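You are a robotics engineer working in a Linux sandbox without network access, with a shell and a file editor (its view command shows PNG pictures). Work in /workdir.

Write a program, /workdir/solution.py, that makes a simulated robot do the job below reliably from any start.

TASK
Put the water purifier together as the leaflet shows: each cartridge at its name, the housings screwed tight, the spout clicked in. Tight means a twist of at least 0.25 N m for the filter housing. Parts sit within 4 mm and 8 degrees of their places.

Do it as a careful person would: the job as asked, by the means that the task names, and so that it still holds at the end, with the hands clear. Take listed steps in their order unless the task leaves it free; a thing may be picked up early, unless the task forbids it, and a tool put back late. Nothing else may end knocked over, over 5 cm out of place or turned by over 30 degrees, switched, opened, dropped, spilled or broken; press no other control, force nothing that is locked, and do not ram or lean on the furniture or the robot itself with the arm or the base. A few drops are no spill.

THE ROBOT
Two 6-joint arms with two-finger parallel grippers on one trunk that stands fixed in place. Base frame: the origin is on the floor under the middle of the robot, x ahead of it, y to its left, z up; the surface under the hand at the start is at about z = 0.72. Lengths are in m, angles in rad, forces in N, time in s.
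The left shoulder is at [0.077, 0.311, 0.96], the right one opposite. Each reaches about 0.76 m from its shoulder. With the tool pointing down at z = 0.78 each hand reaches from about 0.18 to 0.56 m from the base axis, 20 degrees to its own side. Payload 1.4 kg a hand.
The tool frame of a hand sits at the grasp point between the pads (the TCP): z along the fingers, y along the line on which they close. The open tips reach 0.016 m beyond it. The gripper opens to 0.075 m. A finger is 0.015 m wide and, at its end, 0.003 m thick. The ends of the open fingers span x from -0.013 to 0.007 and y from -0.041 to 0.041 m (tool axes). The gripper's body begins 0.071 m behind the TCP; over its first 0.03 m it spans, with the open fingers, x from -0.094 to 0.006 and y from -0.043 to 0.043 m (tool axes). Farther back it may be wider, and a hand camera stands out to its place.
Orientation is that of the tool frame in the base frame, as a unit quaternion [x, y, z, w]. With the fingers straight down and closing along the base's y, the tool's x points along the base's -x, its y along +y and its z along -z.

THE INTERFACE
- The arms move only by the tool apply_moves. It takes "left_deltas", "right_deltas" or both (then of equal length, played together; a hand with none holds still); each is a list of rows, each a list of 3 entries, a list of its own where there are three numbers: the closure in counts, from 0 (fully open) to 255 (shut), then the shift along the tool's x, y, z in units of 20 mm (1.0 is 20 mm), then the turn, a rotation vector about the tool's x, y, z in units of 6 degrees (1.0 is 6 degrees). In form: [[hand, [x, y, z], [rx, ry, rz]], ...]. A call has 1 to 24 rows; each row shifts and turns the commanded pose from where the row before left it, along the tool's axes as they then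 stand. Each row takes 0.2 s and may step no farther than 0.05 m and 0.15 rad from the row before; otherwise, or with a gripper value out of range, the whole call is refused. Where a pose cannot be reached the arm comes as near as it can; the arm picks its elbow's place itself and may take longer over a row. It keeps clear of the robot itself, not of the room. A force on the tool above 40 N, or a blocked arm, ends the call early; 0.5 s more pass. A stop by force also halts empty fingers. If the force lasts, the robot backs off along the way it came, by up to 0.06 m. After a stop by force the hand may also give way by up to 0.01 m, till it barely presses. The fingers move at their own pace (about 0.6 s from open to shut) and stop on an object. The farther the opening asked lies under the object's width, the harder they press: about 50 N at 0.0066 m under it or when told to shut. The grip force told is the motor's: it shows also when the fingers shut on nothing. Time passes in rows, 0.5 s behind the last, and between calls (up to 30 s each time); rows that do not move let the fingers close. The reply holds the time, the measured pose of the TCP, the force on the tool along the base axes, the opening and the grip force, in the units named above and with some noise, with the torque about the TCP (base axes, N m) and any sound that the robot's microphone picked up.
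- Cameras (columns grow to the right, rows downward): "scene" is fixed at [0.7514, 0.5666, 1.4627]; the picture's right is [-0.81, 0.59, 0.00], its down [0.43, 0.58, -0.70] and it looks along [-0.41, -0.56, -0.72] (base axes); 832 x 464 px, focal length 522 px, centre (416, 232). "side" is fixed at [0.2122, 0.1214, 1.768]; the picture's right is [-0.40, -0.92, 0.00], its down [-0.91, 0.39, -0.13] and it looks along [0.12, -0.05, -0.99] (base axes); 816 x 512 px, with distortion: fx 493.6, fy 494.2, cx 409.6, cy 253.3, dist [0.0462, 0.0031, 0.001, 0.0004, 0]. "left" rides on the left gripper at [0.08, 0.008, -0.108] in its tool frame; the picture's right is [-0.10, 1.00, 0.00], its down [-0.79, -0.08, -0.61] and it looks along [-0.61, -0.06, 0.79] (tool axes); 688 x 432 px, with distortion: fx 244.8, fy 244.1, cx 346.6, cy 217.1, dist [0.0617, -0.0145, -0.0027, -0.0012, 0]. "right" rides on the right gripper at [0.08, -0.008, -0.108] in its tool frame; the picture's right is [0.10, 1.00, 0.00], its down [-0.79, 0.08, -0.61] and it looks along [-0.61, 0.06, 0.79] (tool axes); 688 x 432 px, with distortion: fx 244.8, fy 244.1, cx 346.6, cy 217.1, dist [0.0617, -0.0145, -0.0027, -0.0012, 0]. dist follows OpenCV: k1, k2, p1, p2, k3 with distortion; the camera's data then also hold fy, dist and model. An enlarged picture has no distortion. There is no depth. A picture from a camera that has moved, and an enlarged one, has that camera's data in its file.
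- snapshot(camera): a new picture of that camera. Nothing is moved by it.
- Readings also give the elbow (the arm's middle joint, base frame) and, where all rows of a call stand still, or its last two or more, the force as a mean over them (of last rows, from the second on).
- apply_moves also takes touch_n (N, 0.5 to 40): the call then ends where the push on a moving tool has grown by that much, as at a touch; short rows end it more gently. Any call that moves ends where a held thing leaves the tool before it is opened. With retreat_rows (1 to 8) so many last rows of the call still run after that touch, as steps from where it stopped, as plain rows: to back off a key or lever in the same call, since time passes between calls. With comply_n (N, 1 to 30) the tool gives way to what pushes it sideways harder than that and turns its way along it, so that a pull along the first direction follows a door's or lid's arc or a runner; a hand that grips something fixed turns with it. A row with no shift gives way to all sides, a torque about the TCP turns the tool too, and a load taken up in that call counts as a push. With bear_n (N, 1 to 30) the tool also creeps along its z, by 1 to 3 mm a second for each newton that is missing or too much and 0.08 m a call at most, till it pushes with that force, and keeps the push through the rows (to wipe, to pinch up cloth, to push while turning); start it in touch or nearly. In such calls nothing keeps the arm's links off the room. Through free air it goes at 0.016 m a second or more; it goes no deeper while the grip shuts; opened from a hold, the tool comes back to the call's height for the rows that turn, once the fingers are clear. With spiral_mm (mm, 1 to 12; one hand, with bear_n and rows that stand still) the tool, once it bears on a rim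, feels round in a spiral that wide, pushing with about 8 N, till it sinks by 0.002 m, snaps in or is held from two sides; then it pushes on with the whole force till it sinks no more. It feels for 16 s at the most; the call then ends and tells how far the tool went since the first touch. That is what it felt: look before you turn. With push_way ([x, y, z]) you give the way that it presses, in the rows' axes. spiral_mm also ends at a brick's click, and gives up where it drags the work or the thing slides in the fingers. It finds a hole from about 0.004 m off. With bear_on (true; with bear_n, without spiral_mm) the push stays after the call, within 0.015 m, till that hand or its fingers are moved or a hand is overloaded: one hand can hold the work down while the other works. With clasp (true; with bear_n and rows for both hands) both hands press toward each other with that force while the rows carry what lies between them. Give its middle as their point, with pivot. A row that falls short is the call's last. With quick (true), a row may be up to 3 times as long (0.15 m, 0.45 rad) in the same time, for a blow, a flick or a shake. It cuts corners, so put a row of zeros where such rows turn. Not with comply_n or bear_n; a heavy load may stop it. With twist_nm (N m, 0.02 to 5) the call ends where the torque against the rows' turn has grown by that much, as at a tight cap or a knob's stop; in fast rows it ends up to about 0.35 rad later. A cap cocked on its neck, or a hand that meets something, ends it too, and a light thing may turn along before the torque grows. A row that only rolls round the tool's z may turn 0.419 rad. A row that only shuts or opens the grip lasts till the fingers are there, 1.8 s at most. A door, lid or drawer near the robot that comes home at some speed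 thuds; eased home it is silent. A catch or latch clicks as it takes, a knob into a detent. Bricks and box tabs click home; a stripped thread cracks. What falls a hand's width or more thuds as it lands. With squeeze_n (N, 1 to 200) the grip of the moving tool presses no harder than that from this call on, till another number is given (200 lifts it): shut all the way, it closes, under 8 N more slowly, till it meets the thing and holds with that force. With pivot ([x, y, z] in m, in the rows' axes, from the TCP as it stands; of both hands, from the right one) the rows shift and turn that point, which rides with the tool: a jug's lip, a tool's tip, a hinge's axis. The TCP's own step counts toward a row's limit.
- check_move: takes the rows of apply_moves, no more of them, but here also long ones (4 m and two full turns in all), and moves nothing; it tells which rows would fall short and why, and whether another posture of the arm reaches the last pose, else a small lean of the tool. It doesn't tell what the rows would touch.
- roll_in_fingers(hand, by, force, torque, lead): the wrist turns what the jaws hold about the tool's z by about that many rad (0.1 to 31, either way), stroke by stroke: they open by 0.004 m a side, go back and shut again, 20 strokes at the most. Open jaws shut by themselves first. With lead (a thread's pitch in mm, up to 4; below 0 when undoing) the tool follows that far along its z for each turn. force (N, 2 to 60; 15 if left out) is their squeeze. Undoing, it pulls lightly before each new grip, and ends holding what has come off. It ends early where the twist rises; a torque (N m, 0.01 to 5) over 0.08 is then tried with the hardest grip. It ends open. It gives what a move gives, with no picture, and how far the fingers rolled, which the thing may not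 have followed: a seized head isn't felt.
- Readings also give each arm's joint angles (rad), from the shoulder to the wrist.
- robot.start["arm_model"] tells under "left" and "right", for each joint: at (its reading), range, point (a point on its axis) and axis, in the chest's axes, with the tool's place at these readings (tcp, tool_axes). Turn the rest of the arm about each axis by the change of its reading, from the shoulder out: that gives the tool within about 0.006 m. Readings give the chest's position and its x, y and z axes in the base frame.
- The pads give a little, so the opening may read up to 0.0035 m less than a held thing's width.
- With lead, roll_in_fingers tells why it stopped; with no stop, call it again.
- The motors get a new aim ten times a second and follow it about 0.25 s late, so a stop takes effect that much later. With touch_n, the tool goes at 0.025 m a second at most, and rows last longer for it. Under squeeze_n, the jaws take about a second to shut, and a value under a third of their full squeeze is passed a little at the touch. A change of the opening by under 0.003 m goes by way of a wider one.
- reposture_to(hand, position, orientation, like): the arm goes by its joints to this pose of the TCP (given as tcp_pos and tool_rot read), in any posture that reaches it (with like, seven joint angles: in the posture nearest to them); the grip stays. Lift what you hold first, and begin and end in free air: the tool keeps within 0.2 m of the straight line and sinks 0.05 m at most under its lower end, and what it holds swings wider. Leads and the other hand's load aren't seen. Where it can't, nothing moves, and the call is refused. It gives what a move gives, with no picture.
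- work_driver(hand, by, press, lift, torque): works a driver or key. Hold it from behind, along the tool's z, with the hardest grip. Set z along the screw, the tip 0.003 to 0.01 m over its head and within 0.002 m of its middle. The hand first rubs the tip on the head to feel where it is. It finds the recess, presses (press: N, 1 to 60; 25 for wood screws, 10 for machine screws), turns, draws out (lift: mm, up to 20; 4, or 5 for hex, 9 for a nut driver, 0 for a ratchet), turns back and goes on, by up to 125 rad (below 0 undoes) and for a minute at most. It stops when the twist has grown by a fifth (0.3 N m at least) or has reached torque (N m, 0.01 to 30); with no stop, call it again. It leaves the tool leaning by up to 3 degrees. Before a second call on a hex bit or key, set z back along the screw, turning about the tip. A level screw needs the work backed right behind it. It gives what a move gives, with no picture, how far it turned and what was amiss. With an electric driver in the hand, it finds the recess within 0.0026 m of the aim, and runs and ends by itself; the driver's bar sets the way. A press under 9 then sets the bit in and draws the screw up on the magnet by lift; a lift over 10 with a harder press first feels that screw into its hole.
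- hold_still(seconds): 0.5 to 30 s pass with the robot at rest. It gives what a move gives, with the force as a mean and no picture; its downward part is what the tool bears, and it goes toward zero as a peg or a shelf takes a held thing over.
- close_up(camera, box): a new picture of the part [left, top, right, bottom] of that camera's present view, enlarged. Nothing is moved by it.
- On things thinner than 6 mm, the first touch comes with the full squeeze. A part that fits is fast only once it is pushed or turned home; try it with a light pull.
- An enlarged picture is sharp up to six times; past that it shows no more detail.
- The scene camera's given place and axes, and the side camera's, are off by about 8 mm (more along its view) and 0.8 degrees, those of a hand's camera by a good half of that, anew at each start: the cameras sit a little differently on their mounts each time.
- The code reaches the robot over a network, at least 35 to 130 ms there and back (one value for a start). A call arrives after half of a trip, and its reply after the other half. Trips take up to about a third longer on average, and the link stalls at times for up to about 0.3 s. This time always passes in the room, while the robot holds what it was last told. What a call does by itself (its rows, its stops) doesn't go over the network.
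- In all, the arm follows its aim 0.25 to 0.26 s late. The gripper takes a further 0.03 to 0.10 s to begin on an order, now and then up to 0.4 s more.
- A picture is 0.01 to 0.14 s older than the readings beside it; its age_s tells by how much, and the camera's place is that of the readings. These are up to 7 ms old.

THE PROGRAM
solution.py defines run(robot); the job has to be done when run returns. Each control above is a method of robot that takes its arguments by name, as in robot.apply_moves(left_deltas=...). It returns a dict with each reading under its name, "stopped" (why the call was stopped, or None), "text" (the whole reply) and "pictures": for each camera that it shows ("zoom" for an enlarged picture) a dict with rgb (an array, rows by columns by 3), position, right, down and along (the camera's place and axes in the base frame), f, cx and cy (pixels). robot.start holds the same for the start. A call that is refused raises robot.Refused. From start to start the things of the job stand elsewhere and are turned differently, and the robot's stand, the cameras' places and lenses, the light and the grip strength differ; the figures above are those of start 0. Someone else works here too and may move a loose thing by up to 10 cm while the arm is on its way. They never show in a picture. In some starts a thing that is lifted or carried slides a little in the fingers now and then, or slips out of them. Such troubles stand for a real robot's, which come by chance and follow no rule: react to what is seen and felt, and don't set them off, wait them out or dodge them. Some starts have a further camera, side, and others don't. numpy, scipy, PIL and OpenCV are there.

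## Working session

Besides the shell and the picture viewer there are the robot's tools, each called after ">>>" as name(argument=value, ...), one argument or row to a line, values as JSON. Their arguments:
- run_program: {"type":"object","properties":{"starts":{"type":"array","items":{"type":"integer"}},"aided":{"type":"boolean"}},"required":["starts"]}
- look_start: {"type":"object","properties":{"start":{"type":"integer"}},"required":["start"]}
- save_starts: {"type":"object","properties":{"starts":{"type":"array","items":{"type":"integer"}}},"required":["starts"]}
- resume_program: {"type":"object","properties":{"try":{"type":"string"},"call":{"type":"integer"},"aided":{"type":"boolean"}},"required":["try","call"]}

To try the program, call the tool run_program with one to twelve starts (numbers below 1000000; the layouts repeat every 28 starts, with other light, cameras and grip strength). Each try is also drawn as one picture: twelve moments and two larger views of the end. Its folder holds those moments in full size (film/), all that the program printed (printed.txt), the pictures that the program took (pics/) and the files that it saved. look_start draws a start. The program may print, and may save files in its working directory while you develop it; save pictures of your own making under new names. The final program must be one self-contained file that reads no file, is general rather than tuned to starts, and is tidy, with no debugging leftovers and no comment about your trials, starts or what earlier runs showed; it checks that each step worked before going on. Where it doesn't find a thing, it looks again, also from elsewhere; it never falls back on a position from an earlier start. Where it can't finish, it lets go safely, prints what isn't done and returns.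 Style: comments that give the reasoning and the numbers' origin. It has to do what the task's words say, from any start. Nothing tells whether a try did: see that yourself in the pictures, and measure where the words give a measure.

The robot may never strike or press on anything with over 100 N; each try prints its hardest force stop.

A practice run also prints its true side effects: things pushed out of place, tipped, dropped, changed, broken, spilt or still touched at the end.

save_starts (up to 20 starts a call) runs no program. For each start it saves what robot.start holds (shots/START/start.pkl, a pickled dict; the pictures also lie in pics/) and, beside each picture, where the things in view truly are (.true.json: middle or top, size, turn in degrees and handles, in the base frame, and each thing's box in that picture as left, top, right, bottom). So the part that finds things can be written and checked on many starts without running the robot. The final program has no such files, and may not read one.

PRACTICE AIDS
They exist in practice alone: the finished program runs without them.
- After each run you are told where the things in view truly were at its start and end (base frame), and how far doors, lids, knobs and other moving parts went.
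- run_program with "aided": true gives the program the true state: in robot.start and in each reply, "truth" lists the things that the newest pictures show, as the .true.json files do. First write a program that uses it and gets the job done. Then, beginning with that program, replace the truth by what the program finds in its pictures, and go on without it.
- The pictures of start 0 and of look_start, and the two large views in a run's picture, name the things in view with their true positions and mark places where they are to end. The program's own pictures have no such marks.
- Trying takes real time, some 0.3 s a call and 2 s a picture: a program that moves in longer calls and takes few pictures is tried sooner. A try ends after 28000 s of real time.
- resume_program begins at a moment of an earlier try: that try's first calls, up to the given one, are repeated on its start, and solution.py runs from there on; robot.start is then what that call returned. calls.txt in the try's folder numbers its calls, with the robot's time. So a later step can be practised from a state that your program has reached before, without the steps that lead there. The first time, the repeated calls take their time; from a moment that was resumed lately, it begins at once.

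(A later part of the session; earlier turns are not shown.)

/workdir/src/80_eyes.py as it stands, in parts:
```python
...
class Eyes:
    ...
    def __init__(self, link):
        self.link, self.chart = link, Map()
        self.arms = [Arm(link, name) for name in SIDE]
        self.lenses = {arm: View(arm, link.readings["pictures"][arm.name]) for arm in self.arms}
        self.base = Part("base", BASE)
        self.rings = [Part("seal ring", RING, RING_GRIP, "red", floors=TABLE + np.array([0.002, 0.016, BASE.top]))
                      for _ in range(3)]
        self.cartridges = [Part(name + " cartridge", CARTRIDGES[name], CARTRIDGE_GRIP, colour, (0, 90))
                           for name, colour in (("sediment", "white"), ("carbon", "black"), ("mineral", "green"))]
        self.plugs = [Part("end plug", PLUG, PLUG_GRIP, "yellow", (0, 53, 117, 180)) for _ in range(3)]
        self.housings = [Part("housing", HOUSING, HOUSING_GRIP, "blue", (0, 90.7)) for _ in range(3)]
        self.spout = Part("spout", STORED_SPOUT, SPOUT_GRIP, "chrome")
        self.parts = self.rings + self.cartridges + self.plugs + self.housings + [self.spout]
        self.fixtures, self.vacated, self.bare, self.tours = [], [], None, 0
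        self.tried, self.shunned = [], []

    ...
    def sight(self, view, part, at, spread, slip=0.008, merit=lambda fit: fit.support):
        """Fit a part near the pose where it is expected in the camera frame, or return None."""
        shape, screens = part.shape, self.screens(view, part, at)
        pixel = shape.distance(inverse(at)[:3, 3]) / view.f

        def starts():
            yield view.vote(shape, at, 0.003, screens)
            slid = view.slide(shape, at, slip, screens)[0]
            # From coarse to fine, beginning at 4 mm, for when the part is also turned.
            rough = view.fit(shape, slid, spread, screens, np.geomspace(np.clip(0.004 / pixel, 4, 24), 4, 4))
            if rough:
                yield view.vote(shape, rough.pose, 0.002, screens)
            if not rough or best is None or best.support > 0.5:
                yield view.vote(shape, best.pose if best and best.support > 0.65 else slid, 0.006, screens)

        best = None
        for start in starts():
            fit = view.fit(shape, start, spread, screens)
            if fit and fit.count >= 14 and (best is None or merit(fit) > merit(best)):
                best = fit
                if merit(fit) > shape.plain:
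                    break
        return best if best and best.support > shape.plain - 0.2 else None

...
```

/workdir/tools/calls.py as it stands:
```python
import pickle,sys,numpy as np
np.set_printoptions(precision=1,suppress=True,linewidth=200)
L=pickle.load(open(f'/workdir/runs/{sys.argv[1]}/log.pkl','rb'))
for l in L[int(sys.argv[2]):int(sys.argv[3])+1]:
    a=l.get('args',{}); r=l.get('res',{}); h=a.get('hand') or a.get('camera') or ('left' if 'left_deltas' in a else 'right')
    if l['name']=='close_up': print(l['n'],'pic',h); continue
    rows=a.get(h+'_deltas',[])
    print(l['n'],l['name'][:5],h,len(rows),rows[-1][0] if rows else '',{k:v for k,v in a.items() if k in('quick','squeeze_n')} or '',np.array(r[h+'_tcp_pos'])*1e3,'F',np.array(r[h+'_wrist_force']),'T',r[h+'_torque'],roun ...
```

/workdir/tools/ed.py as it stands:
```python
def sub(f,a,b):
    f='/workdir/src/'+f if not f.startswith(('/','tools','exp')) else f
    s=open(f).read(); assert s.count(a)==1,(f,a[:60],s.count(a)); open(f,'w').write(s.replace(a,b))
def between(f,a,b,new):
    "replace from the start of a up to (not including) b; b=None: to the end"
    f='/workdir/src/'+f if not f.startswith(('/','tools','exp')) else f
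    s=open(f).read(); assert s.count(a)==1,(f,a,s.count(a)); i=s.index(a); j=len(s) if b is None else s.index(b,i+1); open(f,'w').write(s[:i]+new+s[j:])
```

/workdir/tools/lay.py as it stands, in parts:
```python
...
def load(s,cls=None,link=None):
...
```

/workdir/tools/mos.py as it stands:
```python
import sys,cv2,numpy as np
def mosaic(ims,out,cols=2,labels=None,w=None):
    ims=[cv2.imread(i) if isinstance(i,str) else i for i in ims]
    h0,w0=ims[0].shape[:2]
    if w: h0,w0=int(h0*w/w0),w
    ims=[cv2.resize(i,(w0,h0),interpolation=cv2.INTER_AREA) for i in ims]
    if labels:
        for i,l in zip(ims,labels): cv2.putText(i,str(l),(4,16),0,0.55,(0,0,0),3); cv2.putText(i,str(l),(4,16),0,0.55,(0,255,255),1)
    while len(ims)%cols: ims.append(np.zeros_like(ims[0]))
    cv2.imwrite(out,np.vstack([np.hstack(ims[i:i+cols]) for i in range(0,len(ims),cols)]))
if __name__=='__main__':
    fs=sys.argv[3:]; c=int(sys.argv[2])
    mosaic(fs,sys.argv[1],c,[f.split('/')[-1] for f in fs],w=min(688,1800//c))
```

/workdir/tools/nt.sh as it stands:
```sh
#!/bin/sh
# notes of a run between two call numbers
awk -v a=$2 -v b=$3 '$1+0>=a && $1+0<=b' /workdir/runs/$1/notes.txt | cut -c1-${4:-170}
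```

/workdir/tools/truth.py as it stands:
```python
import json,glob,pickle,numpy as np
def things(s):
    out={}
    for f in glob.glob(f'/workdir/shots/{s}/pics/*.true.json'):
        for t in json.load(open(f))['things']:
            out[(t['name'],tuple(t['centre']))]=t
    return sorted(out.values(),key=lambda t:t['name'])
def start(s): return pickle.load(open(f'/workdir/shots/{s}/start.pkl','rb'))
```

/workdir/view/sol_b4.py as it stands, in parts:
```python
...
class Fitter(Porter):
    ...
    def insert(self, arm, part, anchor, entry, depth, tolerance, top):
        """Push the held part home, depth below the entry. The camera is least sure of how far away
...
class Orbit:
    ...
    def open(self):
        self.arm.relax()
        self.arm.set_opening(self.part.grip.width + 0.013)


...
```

```bash
cd /workdir; tools/nt.sh 028_start3 20 22 150 | head -60; cat tools/off.py
```

```text
20 observe mineral cartridge (0.71 238)
20 observe mineral cartridge (0.94 89)
20 observe mineral cartridge (0.92 70)
20 observe mineral cartridge None
20 observe mineral cartridge None
20 observe mineral cartridge None
20 examine mineral cartridge ((0.7765 3 0 0) (0 0 90 15)) 3 [0.432 0.46  0.774] [0. 0. 1.]
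20 candidate carbon cartridge (1.291 1.059 0.9873 0.9689)
20 observe carbon cartridge (0.92 44)
20 observe carbon cartridge (0.74 35)
20 observe carbon cartridge (0.88 73)
20 examine carbon cartridge ((0.8498 3 0 0)) 3 [0.54  0.396 0.774] [0. 0. 1.]
20 candidate housing (1.526 1.504 1.329 1.163)
20 observe housing (0.86 137)
20 observe housing (0.9 101)
20 observe housing (0.81 99)
20 observe housing (0.82 119)
20 observe housing (0.92 57)
20 examine housing ((0.8568 5 0 0)) 5 [ 0.4   -0.156  0.79 ] [0. 0. 1.]
20 candidate housing (1.504 1.329 1.163 0.9711)
20 observe housing (0.86 79)
20 observe housing (0.94 67)
20 observe housing (0.97 95)
20 observe housing (0.88 84)
20 observe housing (0.98 49)
20 observe housing (0.76 82)
20 observe housing (0.7 70)
20 observe housing (0.77 96)
20 observe housing (0.7 82)
20 observe housing (0.79 55)
20 examine housing ((0.9247 5 91 -150) (0.7424 5 91 30)) 5 [ 0.576 -0.124  0.75 ] [-0.923 -0.383 -0.012]
20 candidate housing (1.329 0.9711)
20 observe housing (0.8 69)
20 observe housing (0.85 100)
20 observe housing (0.83 52)
20 observe housing (0.86 48)
20 examine housing ((0.826 4 0 0)) 4 [ 0.512 -0.352  0.79 ] [0. 0. 1.]
20 leaflet 0.7205 [0.688 0.    0.72 ] -1.466
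20 candidate end plug (1.686 1.67 1.396 0.7147)
20 observe end plug (1 15)
20 observe end plug (0.82 14)
20 observe end plug None
20 observe end plug (0.94 15)
20 observe end plug (0.93 14)
20 observe end plug (1 15)
20 observe end plug (1 17)
20 observe end plug (1 18)
20 observe end plug (0.94 15)
20 observe end plug (0.88 14)
20 observe end plug (0.67 14)
20 observe end plug (0.95 19)
20 observe end plug (0.88 15)
20 observe end plug None
20 observe end plug None
20 observe end plug (0.73 16)
20 observe end plug None
20 observe end plug (0.81 17)
20 observe end plug (0.94 17)
20 observe end plug (0.88 14)
20 examine end plug ((0.7403 4 0 0) (0.965 5 180 180) (0.5185 3 53 150) (0.6625 4 117 120)) 5 [0.308 0.284 0.738] [0. 0. 1.]
import sys,glob,pickle,os,numpy as np,cv2,types,importlib.util
sys.path.insert(0,'/workdir/tools')
from mos import mosaic
from truth import things
_src=''.join(open(f).read() for f in sorted(glob.glob('/workdir/src/*.py')))+open('/workdir/tools/harness.py').read()
_f='/workdir/view/sol_%s.py'%os.path.basename(sys.argv[0]).replace('.py','').replace('-','x'); open(_f,'w').write(_src); exec(compile(_src,_f,'exec'),globals())
def getlog(run): return pickle.load(open(f'/workdir/runs/{run}/log.pkl','rb'))
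def state_at(run,n):
    return next(l['res'] for l in getlog(run)[n::-1] if l and 'time_s' in l.get('res',{}))
def offline(run,name):
    r=types.SimpleNamespace(start=None,log=[]); J=restore(f'/workdir/runs/{run}/ck_{name}.pkl',r)
    n=int([l for l in open(f'/workdir/runs/{run}/notes.txt') if 'CHECKPOINT '+name+' ' in l][0].split()[0]); J.link.readings=state_at(run,n); return J
def zooms(run):
    "call number -> picture dict"
    L=getlog(run); E=[l for l in L if l and l['name']=='close_up' and 'res' in l]
    fs=sorted(glob.glob(f'/workdir/runs/{run}/pics/*_zoom.png'),key=lambda f:int(f.split('/')[-1].split('_')[0]))[-len(E):]
    return {e['n']:(e,f) for e,f in zip(E,fs)}
class FakeArm:
    def __init__(s,st,h): s.side=SIDE[h]; s.name=h; s.link=s; s.readings=st
    reading=Arm.reading; q=Arm.q; opening=Arm.opening
def oldview(run,n,J=None,_c={}):
    if run not in _c: _c[run]=zooms(run),getlog(run)
    e,f=_c[run][0][n]; c=dict(e['res']['pictures']['zoom']); c['rgb']=cv2.imread(f)[...,::-1].copy()
    st=next(l['res'] for l in _c[run][1][n::-1] if l and 'time_s' in l.get('res',{}))
    v=View(FakeArm(st,e['args']['camera']),c); v.hide_hand(inverse(J.chart.on_hand(v) if J else v.mount),.0015 if J else .007); return v
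def draw(v,items,sc=1):
    im=cv2.resize(v.rgb[...,::-1].copy(),None,fx=sc,fy=sc,interpolation=cv2.INTER_CUBIC).copy()
    for shape,at,*bl in items:
        own,px,ac,st=v.outline(shape,at,bl[0] if bl else ())
        if len(px)==0: continue
        off,ok=v.find_edges(px,ac,st,2); ok&=abs(off)<1.2
        for p,k in zip((px+.5)*sc-.5,ok): cv2.circle(im,tuple((p*8).round().astype(int).tolist()),8,(0,255,0) if k else (255,0,255),-1,cv2.LINE_AA,3)
    return im
def crop(v,items,at,r,size=400):
    u=v.pixels(at); k=r*v.f/at[2]; sc=int(np.clip(round(size/2/k),1,6)); im=draw(v,items,sc)
    return cv2.resize(cv2.getRectSubPix(im,(int(2*k*sc),)*2,tuple(map(float,(u+.5)*sc))),(size,size),interpolation=cv2.INTER_AREA)
```

```bash
cd /workdir; grep -n -A22 "^RING = " src/20_shapes.py; sed -n 175,215p src/20_shapes.py
```

```text
358:RING = Hoop(0.02415, [(0.0277, 0, 0.005)], [0.00075], unit([-1, 1, 0]))
359-PLUG = Lathe([(0.005, 0, 0.011), (0.014, 0.011, 0.0142), (0.00735, 0.0142, 0.0274)], [0.0007, 0.0003, 0.0013],
360-             unit([-1, -1, 2]), details=[(0.00605, 0.0274)])
361-HOUSING = Lathe([(0.027, 0, 0.0154), (0.0258, 0.0154, 0.1159), (0.0255, 0.1159, 0.1283), (0.0223, 0.1283, 0.132)],
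362-                [0.0002, 0, 0, 0], unit([1, 0, -1]),
363-                [(0.027, 0.0154), (0.0255, 0.1159), (0.0255, 0.1283), (0.0223, 0.132)])
364-SPOUT, STORED_SPOUT, SPOUT_FOOT = Spout(), StoredSpout(), Spout(high=0.11)
365-
366-
367-def cartridge(outline, cap=0.01794, body=0.0174, deep=0.0059, bore=0.0064):
368-    """Its end caps are glossy and mirror the room, so no colour step is expected at their rims."""
369-    marks = [(cap, 0), (cap, deep), (cap, 0.1 - deep), (cap, 0.1), (bore, 0), (bore, 0.1)]
370-    return Lathe([(cap, 0, deep), (body, deep, 0.1 - deep), (cap, 0.1 - deep, 0.1)], [0] * 3, outline, marks)
371-
372-
373-CARTRIDGES = {"sediment": cartridge(ANY_STEP), "carbon": cartridge(LIGHTER),
374-              "mineral": cartridge(unit([1, -1, 0]))}
375-
376-
    def balls(self):
        points = np.vstack([np.outer(np.arange(0.005, 0.05, 0.012), Z), next(self.centre_line(0.012))])
        return np.column_stack([points, [self.radius] * len(points)])

    def probes(self):
        shank = np.outer(np.arange(0.03, self.shank, 0.012), Z)
        return shank, np.vstack([circle(0.016, z, 1)[0][::2] for z in shank[::2, 2]])

    def centre_line(self, spacing):
        """Points and tangents of the tube."""
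        angle = np.arange(0, math.pi, max(spacing, 0.002) / self.arch)
        out = np.stack([0 * angle, np.cos(angle), np.sin(angle)], 1)
        top, end = Z * self.shank, Z * self.shank - Y * 2 * self.arch
        pieces = [line(Z * (self.solids[-1][2] + 0.004), top, X, spacing)[:2],
                  (top + self.arch * (out - Y), cross(X, out)), line(end, end - Z * self.tail, X, spacing)[:2]]
        return map(np.vstack, zip(*pieces))

    def edges(self, eye, spacing):
        points, tangents = self.centre_line(spacing)
        sight = eye - points
        out = unit(cross(tangents, sight))
        # Where the tube runs along the line of sight it has no clear outline.
        across = np.abs((unit(sight) * tangents).sum(1)) < 0.97
        tube = joined([((points + way * self.tube * out, tangents, way * out), ANY_STEP, across) for way in (-1, 1)])
        # The chamfer on top of the sleeve is its plainest feature.
        radius, _, top = self.solids[-1]
        collar = joined([(circle(radius - inset, top - 0.0015 + inset, spacing * 0.6), ANY_STEP, ALL) for inset in (0, 0.0015)])
        columns = [np.vstack(three) for three in zip(super().edges(eye, spacing), collar, tube)]
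        points, to_tail = columns[0], Y * 2 * self.arch
        keep = (points[:, 2] > self.low) & (points[:, 2] < self.high)
        keep &= ~pierces(eye, points, [(self.tube + 0.0005, top + 0.004, self.shank)], 0, 0.96)
        keep &= ~pierces(eye + to_tail, points + to_tail, [(self.tube + 0.001, self.shank - self.tail - 0.003, self.shank + 0.01)], 0, 0.8)
        return [column[keep] for column in columns]


class StoredSpout(Spout):
    """The spout as it comes: its stem in a square block, sagging towards the arch."""

    half_width, deep, sag = 0.02, 0.019, 0.023

    def __init__(self):
```

```bash
cd /workdir; cat src/30_view.py | sed -n 1,200p
```

```text
# ---------------------------------------------------------------- fitting shapes to pictures

# In log RGB an edge's step does not depend on the brightness or the colour of the light.
LOG = np.log(np.arange(256, dtype=np.float32) + 12)


def sample(image, pixels):
    """Bilinear samples at an (n, m, 2) array of pixels."""
    pixels = np.asarray(pixels, np.float32)
    return cv2.remap(image, pixels[..., 0], pixels[..., 1], cv2.INTER_LINEAR, borderMode=cv2.BORDER_REPLICATE)


def expected_part(changes, steps):
    """The part of each change in colour that goes the expected way, or its size if any way will do."""
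    ones = np.ones(3, np.float32)
    return np.where(steps.any(-1), (changes * np.float32(steps)) @ ones, np.sqrt((changes * changes) @ ones))


class Sighting:
    """A shape's pose in a camera frame, and how firmly the edges hold it there.

    For another pose, root @ difference(other, pose) + offset is the misfit in standard deviations.
    support is the share of the shape's visible edge points that found an edge; count their number.
    """

    def __init__(self, found, root, offset, support, count):
        self.pose, self.root, self.offset, self.support, self.count = found, root, offset, support, count

    def misfit(self, other):
        return self.root @ difference(other, self.pose) + self.offset

    def weighed(self, expected, spread):
        """How many standard deviations it lies from an expected pose, and the best pose between the two."""
        misfit = self.misfit(expected)
        pull = np.linalg.solve(self.root @ spread @ self.root.T + np.eye(6), misfit)
        return math.sqrt(misfit @ pull), nudged(expected, -spread @ self.root.T @ pull)


class View:
    """One picture of a hand camera."""

    def __init__(self, arm, picture):
        self.arm, self.q, self.opening = arm, arm.q, arm.opening
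        rough = np.array([picture["right"], picture["down"], picture["along"]]).T
        left, _, right = np.linalg.svd(rough)
        self.mount = inverse(forward(arm.side, self.q)[0]) @ pose(left @ right, picture["position"])
        self.f, self.centre = picture["f"], np.array([picture["cx"], picture["cy"]]) - 0.5
        self.rgb = np.ascontiguousarray(picture["rgb"], np.uint8)
        self.size = np.array(self.rgb.shape[1::-1])
        self.hidden, self.classes, self.edges, self.sightings, self.play = None, None, {}, [], np.zeros(6)

    def forget(self):
        """Free the picture; the sightings stay."""
        self.rgb = self.hidden = self.classes = self.edges = None

    def pixels(self, points):
        return self.centre + self.f * points[..., :2] / np.maximum(points[..., 2:], 1e-3)

    def blurred(self, width, rows=ALL, columns=ALL):
        return cv2.GaussianBlur(cv2.LUT(self.rgb[rows, columns], LOG), (0, 0), width)

    def probe(self, spots, width):
        """Log colours at an (n, m, 2) array of pixels, blurring only the part of the picture they span."""
        flat = spots.reshape(-1, 2)
        low = np.clip(flat.min(0) - 3 * width - 1, 0, self.size - 2).astype(int)
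        high = np.clip(flat.max(0) + 3 * width + 2, low + 2, self.size).astype(int)
        return sample(self.blurred(max(width, 0.7), slice(low[1], high[1]), slice(low[0], high[0])), spots - low)

    def hide_hand(self, tool, margin):
        """Mask the gripper, given the tool's pose in the camera frame and a margin in m."""
        mask = np.zeros(self.rgb.shape[:2], np.uint8)
        for polygon in Fingers(self.opening).outlines():
            corners = np.clip(self.pixels(carry(tool, polygon)), -9000, 9000).round().astype(np.int32)
            cv2.fillPoly(mask, [corners], 1)
            cv2.polylines(mask, [corners], True, 1, int(2 * margin * self.f / length(tool[:3, 3])) + 3)
        self.hidden = mask > 0

    def shows(self, pixels, masked=True):
        inside = ((pixels > 3) & (pixels < self.size - 4)).all(-1)
        if not masked:
            return inside
        at = np.clip(pixels.round(), 0, self.size - 1).astype(int)
        return inside & ~self.hidden[at[..., 1], at[..., 0]]

    def outline(self, shape, at, blockers, thin=1):
        """The shape's visible edge points: own coordinates, pixels, picture normals, colour steps."""
        eye = inverse(at)[:3, 3]
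        # An outline hardly changes while the eye moves by a fiftieth of its distance.
        if shape not in self.edges or length(eye - self.edges[shape][0]) > 0.02 * shape.distance(eye):
            self.edges[shape] = eye, shape.edges(eye, 4 * shape.distance(eye) / self.f)
        own, tangents, normals, steps = (column[::thin] for column in self.edges[shape][1])
        points = carry(at, own)
        pixels = self.pixels(points)
        along = unit(self.pixels(points + 1e-4 * tangents @ at[:3, :3].T) - pixels)
        out = self.pixels(points + 1e-4 * normals @ at[:3, :3].T) - pixels
        across = np.stack([along[:, 1], -along[:, 0]], 1)
        across *= np.where((across * out).sum(1) < 0, -1, 1)[:, None]
        keep = self.shows(pixels, not isinstance(shape, Fingers)) & (points[:, 2] > 0.02)
        for where, solids, bore in blockers:
            back, margin = inverse(where), 0.0003 if bore else 0.0012
            keep &= ~pierces(back[:3, 3], carry(back, points), [(r + margin, a, b) for r, a, b in solids], 0, 0.99,
                             max(bore - margin, 0))
        return own[keep], pixels[keep], across[keep], steps[keep]

    def profiles(self, pixels, across, steps, reach, pitch, blur):
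        """Offsets along the normals, the slope of the expected kind there, and where it peaks."""
        offsets = np.arange(-reach - pitch, reach + 1.01 * pitch, pitch)
        along = np.stack([-across[:, 1], across[:, 0]], 1)[:, None]
        spots = pixels[:, None] + offsets[:, None] * across[:, None]
        profile = sum(np.split(self.probe(np.vstack([spots + k * along for k in (-1.2, 0, 1.2)]), blur), 3)) / 3
        slope = (profile[:, 2:] - profile[:, :-2]) / (2 * pitch)
        score = expected_part(slope, steps[:, None])
        peak = np.zeros(score.shape, bool)
        # Grain alone gives slopes of up to about 0.01 a pixel.
        peak[:, 1:-1] = (score[:, 1:-1] >= score[:, 2:]) & (score[:, 1:-1] > np.maximum(score[:, :-2], 0.012))
        return offsets[1:-1], score, peak

    def find_edges(self, pixels, across, steps, reach):
        """Offset along each normal to the best edge of the expected kind, and whether there is one."""
        pitch = max(0.5, reach / 10)
        offsets, score, peak = self.profiles(pixels, across, steps, reach, pitch, reach / 7)
        merit = peak * np.sqrt(np.clip(score, 0, 0.25)) * np.exp(-(offsets / reach) ** 2)
        best, row = np.clip(merit.argmax(1), 1, len(offsets) - 2), np.arange(len(pixels))
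        before, top, after = score[row, best - 1], score[row, best], score[row, best + 1]
        vertex = np.clip(0.5 * (before - after) / np.minimum(before - 2 * top + after, -1e-9), -1, 1)
        return offsets[best] + pitch * vertex, merit.max(1) > 0

    def vote(self, shape, at, reach, blockers=()):
        """Shift the shape by up to reach (m), also in depth, to where most of its points have an edge.

        Faint edges count like strong ones, which tells the right one among close parallel edges.
        """
        own, pixels, across, steps = self.outline(shape, at, blockers)
        if len(own) < 8:
            return at
        points = carry(at, own)
        middle = points.mean(0)
        wide = reach * self.f / middle[2]
        ticks = np.linspace(-reach, reach, 1 + 2 * min(10, math.ceil(wide / 1.3)))
        grid = np.stack(np.meshgrid(ticks, ticks, np.linspace(-reach, reach, 5)), -1).reshape(-1, 3)
        shifts = grid[np.hypot(grid[:, 0], grid[:, 1]) <= reach] @ np.array([X, Y, unit(middle)])
        offsets, score, peak = self.profiles(pixels, across, steps, wide + 4, 0.5, 0.7)
        votes = cv2.GaussianBlur(peak * np.minimum(score / 0.04, 1), (9, 1), 2.0)
        index = np.clip((shifts @ self.pull(points, across).T - offsets[0]) * 2 + 0.5, 0, len(offsets) - 1)
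        scores = votes[np.arange(len(own)), index.astype(int)].sum(1) * (1 - 0.1 * (shifts ** 2).sum(1) / reach ** 2)
        return shifted(at, shifts[scores.argmax()])

    def pull(self, points, across):
        """Pixels that edge points go along their normals for each metre that they are shifted."""
        return np.column_stack([across, -(across * points[:, :2]).sum(1) / points[:, 2]]) * self.f / points[:, 2:]

    def slide(self, shape, at, reach, blockers=(), steps_out=8):
        """Shift the shape across the picture, by up to reach (m), to where its edges fit best.

        Returns the pose and a score between -1 and 1.
        """
        _, pixels, across, steps = self.outline(shape, at, blockers, 2)
        if len(pixels) < 8:
            return at, 0.0
        depth = carry(at, shape.middle)[2]
        pitch = max(1.0, reach * self.f / depth / steps_out)
        ticks = np.arange(-steps_out, steps_out + 1) * pitch
        shifts = np.stack(np.meshgrid(ticks, ticks), -1).reshape(-1, 2)
        shifts = shifts[np.hypot(*shifts.T) <= reach * self.f / depth + 1]
        spots, gap = np.float32(pixels + shifts[:, None]), np.float32(across * max(1.2, pitch))
        rise = np.subtract(*np.split(self.probe(np.vstack([spots + gap, spots - gap]), 0.7 * pitch), 2))
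        scores = np.clip(expected_part(rise, steps) / 0.15, -1, 1).mean(1)
        best = scores.argmax()
        return shifted(at, np.append(shifts[best] * depth / self.f, 0)), float(scores[best])

    def fit(self, shape, guess, spread, blockers=(), reaches=(4, 3, 2, 2)):
        """Fit the shape's pose in the camera frame. spread: 6 x 6 covariance of the guess."""
        at, prior = guess, np.zeros((7, 7))
        # A seventh unknown is how far blur and sharpening push all edges outwards (pixels).
        prior[:6, :6], prior[6, 6], swell = np.linalg.inv(spread), 1 / 0.3 ** 2, 0.0
        for reach in reaches:
            own, pixels, across, steps = self.outline(shape, at, blockers)
            if len(own) < 8:
                return None
            offsets, found = self.find_edges(pixels, across, steps, reach)
            targets = pixels + offsets[:, None] * across
            # Neighbouring edge points err alike, so many of them tell little more than 25 do.
            noise = 0.35 * math.sqrt(max(1.0, found.sum() / 25))
            for width in (reach / 2, reach / 4, reach / 4):
                points = carry(at, own)
                errors = ((self.pixels(points) - targets) * across).sum(1) + swell
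                pull = self.pull(points, across)
                effect = np.column_stack([cross(points - at[:3, 3], pull), pull, np.ones(len(own))])
                weighted = effect * (found / (1 + (errors / width) ** 2) / noise ** 2)[:, None]
                information, slope = weighted.T @ effect, weighted.T @ errors
                step = -np.linalg.solve(information + prior, slope + prior @ np.append(difference(at, guess), swell))
                at, swell, slope = nudged(at, step[:6]), swell + step[6], slope + information @ step
        link = information[:6, 6] / (information[6, 6] + prior[6, 6])
        slope = slope[:6] - link * (slope[6] + prior[6, 6] * swell)
        values, vectors = np.linalg.eigh(information[:6, :6] - np.outer(link, information[6, :6]))
        roots = np.sqrt(np.maximum(values, 1e-3))
        good = found & (np.abs(errors) < np.maximum(1.0, 0.00022 * self.f / points[:, 2]))
        return Sighting(at, roots[:, None] * vectors.T, vectors.T @ slope / roots, good.mean(), int(good.sum()))
```

```bash
cd /workdir; python3 - <<'E'
import sys; sys.path.insert(0,'tools')
from ed import *
sub('80_eyes.py','fit.count >= 14','fit.count >= 10')
sub('80_eyes.py','(0, 53, 117, 180)','(0, 53, 117)')
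E
tools/nt.sh 028_start1 79 160 170 | grep -vE "surprise|settle|observe (end|seal|sed|carb|min)" | head -70
```

```text
79 observe base None
79 examine mineral cartridge ((0.86 1 0 1)) 1 [ 0.385 -0.113  0.801] [ 0. -0.  1.]
79 SITS mineral cartridge [-0.9 -1.6  0.1] [-0.204 -0.213]
79 SITS mineral cartridge [-0.9 -1.6  0.1] [-0.204 -0.213]
79 wall 389 robot 178
79 ===== housing 168.9
79 PLAN housing 5.571 right 135 False [ 0.536 -0.302  0.747] -0.01222 0
79 travel right 2 5 4 [ 0.622 -0.418  0.808]
82 observe housing None
82 examine housing ((0 0 93 2)) 1 [ 0.67  -0.407  0.753] [-0.995 -0.084 -0.06 ]
82 observe housing (0.85 213)
82 examine housing ((0.8483 1 93 -178)) 1 [ 0.67  -0.407  0.753] [ 0.975  0.212 -0.06 ]
82 observe housing (0.86 215)
82 PLAN housing 5.712 right 135 False [ 0.536 -0.302  0.747] -0.01222 0
82 travel right 1 1 1 [ 0.631 -0.411  0.803]
85 observe housing None
85 examine housing ((0 0 91 -53)) 1 [ 0.683 -0.407  0.751] [-0.996 -0.085 -0.012]
85 observe housing (0.81 204)
85 examine housing ((0.806 1 91 127)) 1 [ 0.683 -0.407  0.751] [ 0.977  0.214 -0.012]
85 observe housing (0.81 205)
90 gripped housing 0.051 25.5
91 travel right 2 4 2 [ 0.536 -0.242  0.793]
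95 held housing (0.73 77 0.4 [ 1.3 -4.2  4.5 -0.4  0.3  0.3])
97 set down housing [3.  0.9 2.9] [-8.6  0.5  5.2]
100 PLAN housing 2.521 right 60 False [ 0.536 -0.112  0.72 ] 1 0
100 travel right 3 6 4 [ 0.52  -0.165  0.803]
103 observe housing (0.69 150)
103 examine housing ((0.6941 1 91 4)) 1 [ 0.539 -0.236  0.75 ] [-0.128 -0.992 -0.013]
103 observe housing (0.87 227)
103 examine housing ((0.8727 1 91 -176)) 1 [ 0.539 -0.236  0.75 ] [-0.001  1.    -0.013]
103 observe housing (0.89 232)
119 gripped housing 0.0503 26.2
120 travel right 2 4 2 [ 0.535 -0.113  0.864]
123 held housing (0.87 156 2.4 [ -5.5 -10.6  20.8   0.1   2.3   1.6])
125 set down housing [ 1.9  1.3 -0.7] [-0.4 -1.6  3.4]
128 PLAN housing 0.2896 right 20 True [ 0.384 -0.113  0.76 ] 1 0
128 travel right 1 2 1 [ 0.514 -0.12   0.886]
131 observe housing None
131 TROUBLE the housing is not where it was
131 travel right 1 1 1 [ 0.3 -0.4  1. ]
150 observe base None
150 observe base (0.9 122)
150 observe base None
150 observe base (0.93 155)
150 observe base (0.85 129)
150 observe base (0.9 148)
150 observe base (0.91 151)
150 observe base (0.92 111)
150 observe base None
150 observe base None
150 observe base None
150 observe base (0.75 56)
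150 leaflet 0.7432 [ 0.604 -0.088  0.72 ] -1.518
150 candidate seal ring (1.776 1.769 1.742)
150 examine seal ring ((0.948 5 0 0)) 5 [0.284 0.12  0.738] [0. 0. 1.]
150 candidate seal ring (1.769 1.742)
150 examine seal ring ((0.9548 5 0 0)) 5 [0.372 0.116 0.738] [0. 0. 1.]
150 candidate seal ring (1.742)
150 examine seal ring ((0.9459 5 0 0)) 5 [0.464 0.108 0.738] [0. 0. 1.]
150 candidate carbon cartridge (1.53 1.055)
150 examine carbon cartridge ((0.9204 5 0 0) (0 0 90 -30)) 5 [0.508 0.26  0.774] [0. 0. 1.]
150 candidate housing (1.518 1.5 1.388 0.9589)
150 observe housing (0.82 117)
150 observe housing (0.88 83)
150 observe housing (0.87 88)
150 observe housing (0.87 97)
150 examine housing ((0.8615 4 0 0)) 4 [ 0.536 -0.108  0.79 ] [0. 0. 1.]
150 candidate housing (1.5 1.388 0.8342)
150 observe housing (0.79 126)
150 observe housing (0.85 119)
```

```bash
cd /workdir; tools/nt.sh 028_start7 25 67 170 | grep -vE "surprise|observe (end|seal|sed|carb)" | head -60; tools/nt.sh 028_start12 27 50 170 | grep -vE "surprise|observe (end|seal|carb)" | head -40; python3 tools/calls.py 028_start12 42 48
```

```text
25 observe spout (0.69 244)
25 observe spout (0.7 130)
25 observe spout (0.74 147)
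25 observe spout (0.77 160)
25 examine spout ((0.7159 4 1 -90)) 4 [ 0.324 -0.447  0.853] [ 0.    -0.023  1.   ]
25 wall 237 robot 73
25 ===== cart 2 76.2
25 PLAN mineral cartridge 2.422 left 60 False [ 0.292 -0.104  0.72 ] 1 0
25 travel right 1 1 1 [ 0.3 -0.4  1. ]
26 travel left 1 4 4 [0.267 0.07  0.792]
29 observe mineral cartridge (0.98 222)
32 settle [ 0.3  1.7 -0.7] -> [ 0.8  0.6 -1.2] [-0.308  0.387  0.573] 1
33 gripped mineral cartridge 0.0355 21.9
34 travel left 2 4 2 [ 0.291 -0.099  0.829]
37 held mineral cartridge (0.92 163 1.4 [ 1.4 -1.8 -8.6 -0.5 -1.2  0.3])
39 set down mineral cartridge [ 2.6 -2.2  1.6] [-2.   3.7  4.9]
42 PLAN mineral cartridge 0.2531 right 10 True [ 0.408 -0.127  0.751] 1 0
42 travel left 4 4 1 [0.3 0.4 1. ]
43 travel right 1 3 3 [ 0.289 -0.117  0.849]
46 observe mineral cartridge (0.88 277)
48 settle [-0.173 -0.526 -0.408] -> [-0.173 -0.526 -0.408] [ 0.002 -0.088  0.155] 0
49 gripped mineral cartridge 0.035 21.6
50 travel right 2 2 1 [ 0.405 -0.129  0.864]
53 observe base (0.85 265)
54 held mineral cartridge None
55 held mineral cartridge None
55 TROUBLE the mineral cartridge has slipped in the fingers
55 PLAN mineral cartridge 1.338 right 10 False [ 0.292 -0.104  0.72 ] 1 0
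55 travel right 1 2 2 [ 0.291 -0.107  0.833]
58 held mineral cartridge None
60 set down mineral cartridge [5.8 4.2 1.3] [-0.7  1.   5.6]
63 PLAN mineral cartridge 0.3012 right 20 True [ 0.408 -0.127  0.751] 1 0
63 travel right 1 2 1 [ 0.287 -0.119  0.846]
66 observe mineral cartridge None
66 TROUBLE the mineral cartridge is not where it was
66 travel right 3 3 1 [ 0.3 -0.4  1. ]
27 observe spout (0.7 258)
27 observe spout (0.82 141)
27 observe spout (0.86 162)
27 observe spout (0.76 148)
27 examine spout ((0.7589 4 1 -120)) 4 [ 0.328 -0.447  0.853] [ 0.    -0.023  1.   ]
27 wall 271 robot 78
27 ===== cart 0 91.7
27 PLAN sediment cartridge 2.445 left 50 True [ 0.534 -0.027  0.751] 1 0
27 travel right 1 1 1 [ 0.3 -0.4  1. ]
28 travel left 1 3 3 [0.525 0.368 0.805]
31 observe sediment cartridge (0.67 161)
46 STOPPED apply_moves stopped in row 2 (left hand): the force on the tool passed its limit at 40 N (the readings are from after the stop); the commanded pose is now the 
48 TROUBLE stopped in row 2 (left hand): the force on the tool passed its limit at 40 N (the readings are from after the stop); the commanded pose is now the measured one
48 PLAN sediment cartridge 2.954 left -60 False [ 0.304 -0.016  0.72 ] 1 0
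48 travel left 1 5 4 [0.521 0.325 0.808]
42 apply left 2 83 {'quick': True} [529.9 373.4 760.8] F [7.4 4.2 1.3] T [0.53, 0.12, -0.18] 50.8  
43 apply left 2 83 {'quick': True} [529.4 373.9 760.8] F [6.  2.1 0. ] T [0.18, 0.08, -0.07] 51.0  
44 apply left 2 83 {'quick': True} [529.5 373.8 760.8] F [2.3 0.6 2.4] T [0.42, 0.05, -0.1] 51.0  
45 apply left 2 83 {'quick': True} [531.  374.  762.6] F [-5.6 -2.9  1.7] T [-0.02, -0.05, 0.0] 51.1  
46 apply left 2 83 {'quick': True} [530.9 373.2 761.3] F [-0.2 -0.5 -0.4] T [-0.01, -0.01, -0.01] 50.5  stopped in row 2 (left hand): the force on the tool passed i
47 repos left 0   [531.1 373.  761.5] F [-0.1 -0.8 -1. ] T [0.03, 0.0, -0.05] 50.5  
48 repos right 0   [ 315.7 -421.6 1005.5] F [ 0.3  0.1 -0.2] T [0.03, 0.0, -0.03] 75.1  
```

```bash
cd /workdir; python3 tools/calls.py 028_start12 31 42 | cut -c1-120;  python3 tools/calls.py 028_start1 104 119 | cut -c1-120; python3 tools/mos.py view/a.png 2 runs/028_start1/fit_0131.jpg runs/028_start7/fit_0054.jpg runs/028_start7/fit_0066.jpg runs/028_start12/fit_0031.jpg
```

```text
31 pic left
32 apply left 8 83  [523.7 370.5 765.2] F [-6.8 -3.9  2.1] T [0.11, -0.02, 0.01] 50.9  
33 apply left 5 83  [528.  372.4 759.7] F [-1.4  0.2  4.9] T [0.46, 0.1, -0.05] 51.0  
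34 apply left 3 83  [528.4 372.  760.3] F [6.7 4.  6.1] T [0.98, 0.24, -0.13] 50.8  
35 apply left 2 83 {'quick': True} [528.5 371.6 761.3] F [2.4 0.2 0.8] T [0.15, 0.04, -0.02] 50.8  
36 apply left 2 83 {'quick': True} [537.4 376.2 768.6] F [-4.  -1.6  2.8] T [0.03, -0.02, -0.01] 51.0  
37 apply left 5 83  [530.6 373.  761.5] F [ 6.8  2.8 -0.2] T [0.18, 0.06, -0.01] 50.8  
38 apply left 5 83  [530.2 373.1 760.9] F [7.2 3.1 2. ] T [0.48, 0.14, -0.09] 50.8  
39 apply left 5 83  [530.1 372.7 760.4] F [ 0.4 -0.2  3.3] T [0.29, 0.01, -0.06] 50.7  
40 apply left 5 83  [530.3 372.3 761. ] F [5.  2.3 1.1] T [0.18, 0.01, -0.07] 50.7  
41 apply left 5 83  [529.6 372.9 760.1] F [-0.1  0.4  3.2] T [0.34, 0.0, -0.05] 50.8  
42 apply left 2 83 {'quick': True} [529.9 373.4 760.8] F [7.4 4.2 1.3] T [0.53, 0.12, -0.18] 50.8  
104 apply right 12 27  [ 543.1 -190.5  752. ] F [-6.2 -3.5  2.6] T [0.06, 0.03, -0.04] 66.9  
105 apply right 5 27  [ 545.6 -193.4  746.6] F [-6.7 -1.3  3.6] T [0.04, 0.12, -0.1] 66.9  
106 apply right 3 27  [ 545.6 -193.4  746.5] F [-8.7 -3.2  5.2] T [0.05, 0.14, 0.0] 66.9  
107 apply right 2 27 {'quick': True} [ 545.7 -193.1  747.4] F [-2.8 -0.6  0.8] T [0.0, 0.02, -0.02] 66.7  
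108 apply right 2 27 {'quick': True} [ 546.9 -192.8  747.4] F [2.1 1.9 0.9] T [0.06, 0.05, -0.03] 66.7  
109 apply right 2 27 {'quick': True} [ 546.8 -192.7  747.7] F [ 4.7  3.9 -0.5] T [0.01, 0.05, -0.01] 66.6  
110 apply right 2 27 {'quick': True} [ 546.7 -192.5  747.6] F [2.1 0.6 0.9] T [0.03, 0.03, 0.0] 66.7  
111 apply right 2 27 {'quick': True} [ 546.8 -192.8  747.6] F [ 0.1 -0.5  0.6] T [0.06, 0.06, -0.03] 66.7  
112 apply right 2 27 {'quick': True} [ 546.8 -192.8  747.5] F [-0.8 -0.1  1.7] T [0.1, 0.03, -0.04] 66.7  
113 apply right 2 27 {'quick': True} [ 546.6 -192.5  747.6] F [3.6 2.5 0.7] T [0.06, 0.08, -0.02] 66.7  
114 apply right 2 27 {'quick': True} [ 546.5 -192.1  747.5] F [0.9 0.4 2.1] T [0.12, 0.04, -0.05] 66.7  
115 apply right 2 27 {'quick': True} [ 546.6 -192.6  747.7] F [ 6.2  5.1 -0.3] T [0.03, 0.11, -0.07] 66.6  
116 apply right 2 27 {'quick': True} [ 546.9 -192.7  747.6] F [3.6 3.3 0.4] T [0.06, 0.08, -0.03] 66.6  
117 apply right 2 27 {'quick': True} [ 546.4 -191.9  748. ] F [7.6 5.5 0.6] T [0.04, 0.16, -0.05] 66.5  
118 apply right 2 27 {'quick': True} [ 546.2 -192.1  747.9] F [6.8 6.5 0.4] T [0.02, 0.16, -0.08] 66.5  
119 apply right 2 255 {'squeeze_n': 30} [ 543.9 -192.7  746.2] F [-0.6  0.  -0.1] T [-0.05, -0.02, 0.0] 50.3  
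```

View /workdir/view/a.png

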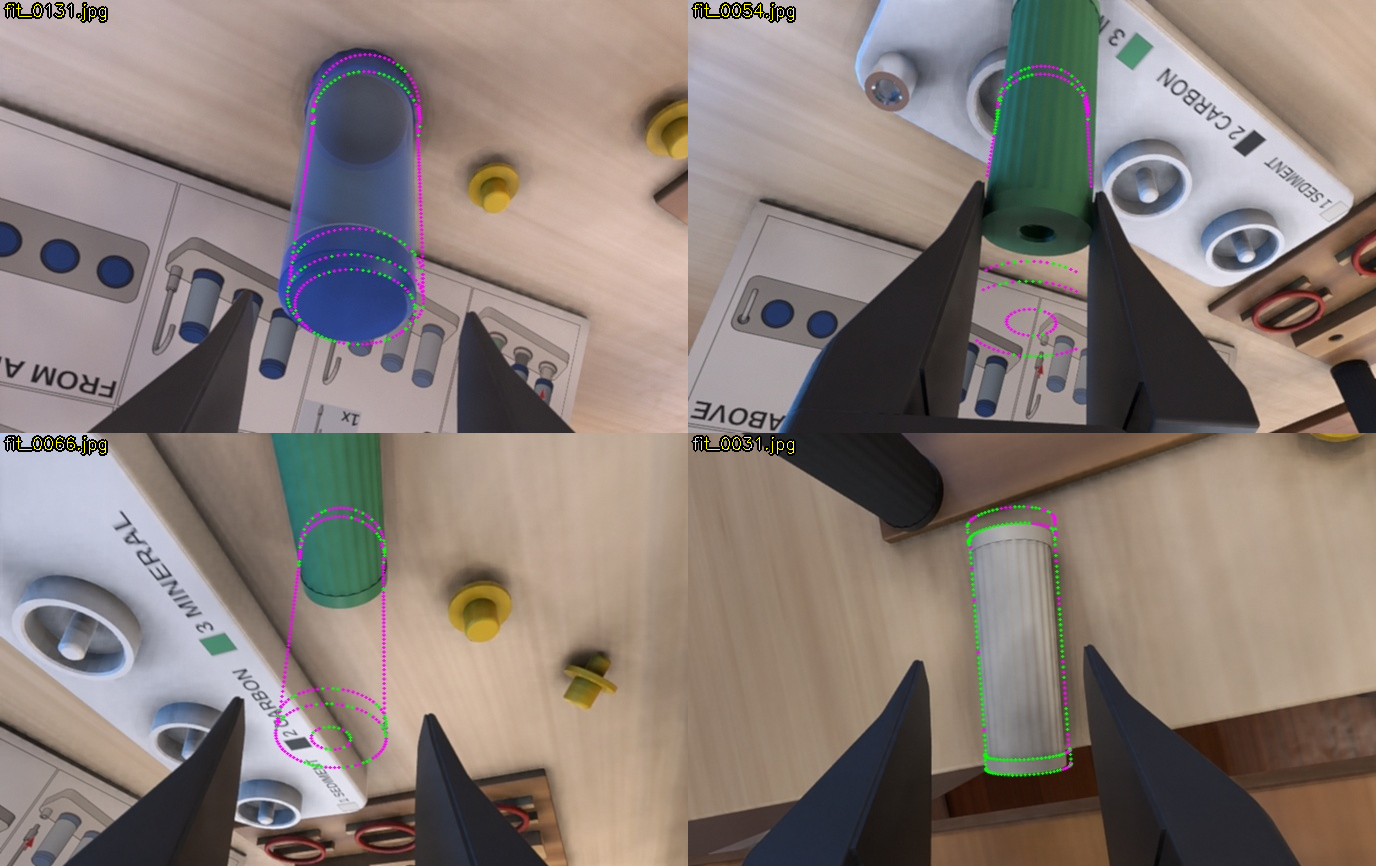

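```bash
cd /workdir; cat tools/truth.py | head -20; python3 - <<'E'
import pickle,numpy as np
def tr(run,ns,name):
    L=pickle.load(open(f'runs/{run}/log.pkl','rb'))
    for n in ns:
        r=L[n]['res']; st=next(l['res'] for l in L[n::-1] if 'time_s' in l.get('res',{}))
        T=r.get('truth') or []
        if isinstance(T,dict): T=[t for v in T.values() for t in v]
        print(run,n,L[n]['name'],st['left_tcp_pos'],st['right_tcp_pos'],[(t['name'],t['centre'],t['tilt'],t['yaw']) for t in T if name in t['name']][:3])
tr('028_start7',[46,48,49,50,51,52,53,54,58,60,61,66],'mineral')
tr('028_start12',[31,33,34,46,52],'sediment')
tr('028_start1',[103,106,119,123,125,131],'housing')
E
```

```text
import json,glob,pickle,numpy as np
def things(s):
    out={}
    for f in glob.glob(f'/workdir/shots/{s}/pics/*.true.json'):
        for t in json.load(open(f))['things']:
            out[(t['name'],tuple(t['centre']))]=t
    return sorted(out.values(),key=lambda t:t['name'])
def start(s): return pickle.load(open(f'/workdir/shots/{s}/start.pkl','rb'))
028_start7 46 close_up [0.3049, 0.4125, 1.0103] [0.2917, -0.1221, 0.8483] [('mineral cartridge', [0.298, -0.106, 0.77], 0, 33.0)]
028_start7 48 apply_moves [0.3052, 0.413, 1.0107] [0.2977, -0.1117, 0.7933] [('mineral cartridge', [0.298, -0.106, 0.77], 0, 33.0)]
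028_start7 49 apply_moves [0.3052, 0.4132, 1.0109] [0.2973, -0.1122, 0.7923] [('mineral cartridge', [0.298, -0.106, 0.77], 0, 33.0)]
028_start7 50 apply_moves [0.3053, 0.4133, 1.0112] [0.2946, -0.1154, 0.8467] [('mineral cartridge', [0.294, -0.108, 0.79], 2, 33.0)]
028_start7 51 apply_moves [0.3053, 0.4134, 1.0115] [0.3918, -0.1321, 0.8605] [('mineral cartridge', [0.381, -0.13, 0.807], 19, -4.0)]
028_start7 52 reposture_to [0.3053, 0.4135, 1.0116] [0.3911, -0.1311, 0.8603] [('mineral cartridge', [0.381, -0.13, 0.807], 19, -4.0)]
028_start7 53 close_up [0.3053, 0.4135, 1.0116] [0.3911, -0.1311, 0.8603] [('mineral cartridge', [0.381, -0.13, 0.807], 19, -4.0)]
028_start7 54 close_up [0.3053, 0.4135, 1.0116] [0.3911, -0.1311, 0.8603] [('mineral cartridge', [0.381, -0.13, 0.807], 19, -4.0)]
028_start7 58 close_up [0.3054, 0.414, 1.0127] [0.293, -0.1128, 0.8316] [('mineral cartridge', [0.288, -0.116, 0.777], 17, 39.0)]
028_start7 60 apply_moves [0.3054, 0.4144, 1.0132] [0.2981, -0.1085, 0.7916] [('mineral cartridge', [0.285, -0.136, 0.76], 60, 21.0)]
028_start7 61 apply_moves [0.3054, 0.4144, 1.0133] [0.2981, -0.1078, 0.7923] [('mineral cartridge', [0.285, -0.136, 0.76], 60, 21.0)]
028_start7 66 close_up [0.3053, 0.4147, 1.0139] [0.2886, -0.1242, 0.8422] [('mineral cartridge', [0.283, -0.145, 0.738], 90, -18.0)]
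028_start12 31 close_up [0.5192, 0.3696, 0.8] [0.3166, -0.4227, 1.0063] [('sediment cartridge', [0.531, 0.352, 0.738], 90, -91.0)]
028_start12 33 apply_moves [0.528, 0.3724, 0.7597] [0.3165, -0.4226, 1.0062] [('sediment cartridge', [0.531, 0.352, 0.738], 90, -91.0)]
028_start12 34 apply_moves [0.5284, 0.372, 0.7603] [0.3164, -0.4225, 1.0062] [('sediment cartridge', [0.531, 0.352, 0.738], 90, -91.0)]
028_start12 46 apply_moves [0.5309, 0.3732, 0.7613] [0.3156, -0.4214, 1.0056] [('sediment cartridge', [0.532, 0.353, 0.737], 90, -95.0)]
028_start12 52 apply_moves [0.5253, 0.3256, 0.7521] [0.3157, -0.4215, 1.0055] [('sediment cartridge', [0.532, 0.353, 0.737], 90, -95.0)]
028_start1 103 close_up [0.3021, 0.4156, 1.0187] [0.5182, -0.1596, 0.8004] [('filter housing', [0.401, -0.262, 0.786], 0, 102.0), ('filter housing', [0.45, -0.362, 0.794], 0, -76.0), ('filter housing', [0.544, -0.236, 0.747], 91, 180.0)]
028_start1 106 apply_moves [0.302, 0.4155, 1.0189] [0.5456, -0.1934, 0.7465] [('filter housing', [0.401, -0.262, 0.786], 0, 102.0), ('filter housing', [0.45, -0.362, 0.794], 0, -76.0), ('filter housing', [0.544, -0.236, 0.747], 91, 180.0)]
028_start1 119 apply_moves [0.3019, 0.4154, 1.0192] [0.5439, -0.1927, 0.7462] [('filter housing', [0.401, -0.262, 0.786], 0, 102.0), ('filter housing', [0.45, -0.362, 0.794], 0, -76.0), ('filter housing', [0.542, -0.236, 0.746], 91, -180.0)]
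028_start1 123 close_up [0.3021, 0.4151, 1.0195] [0.5378, -0.1121, 0.8549] [('filter housing', [0.401, -0.262, 0.786], 0, 102.0), ('filter housing', [0.45, -0.362, 0.794], 0, -76.0), ('filter housing', [0.534, -0.111, 0.818], 2, -176.0)]
028_start1 125 apply_moves [0.3021, 0.4151, 1.0195] [0.5364, -0.1112, 0.8225] [('filter housing', [0.401, -0.262, 0.786], 0, 102.0), ('filter housing', [0.45, -0.362, 0.794], 0, -76.0), ('filter housing', [0.533, -0.114, 0.786], 1, -176.0)]
028_start1 131 close_up [0.302, 0.415, 1.0197] [0.5135, -0.1189, 0.8811] [('filter housing', [0.401, -0.262, 0.786], 0, 102.0), ('filter housing', [0.45, -0.362, 0.794], 0, -76.0), ('filter housing', [0.534, -0.113, 0.786], 0, -176.0)]
```

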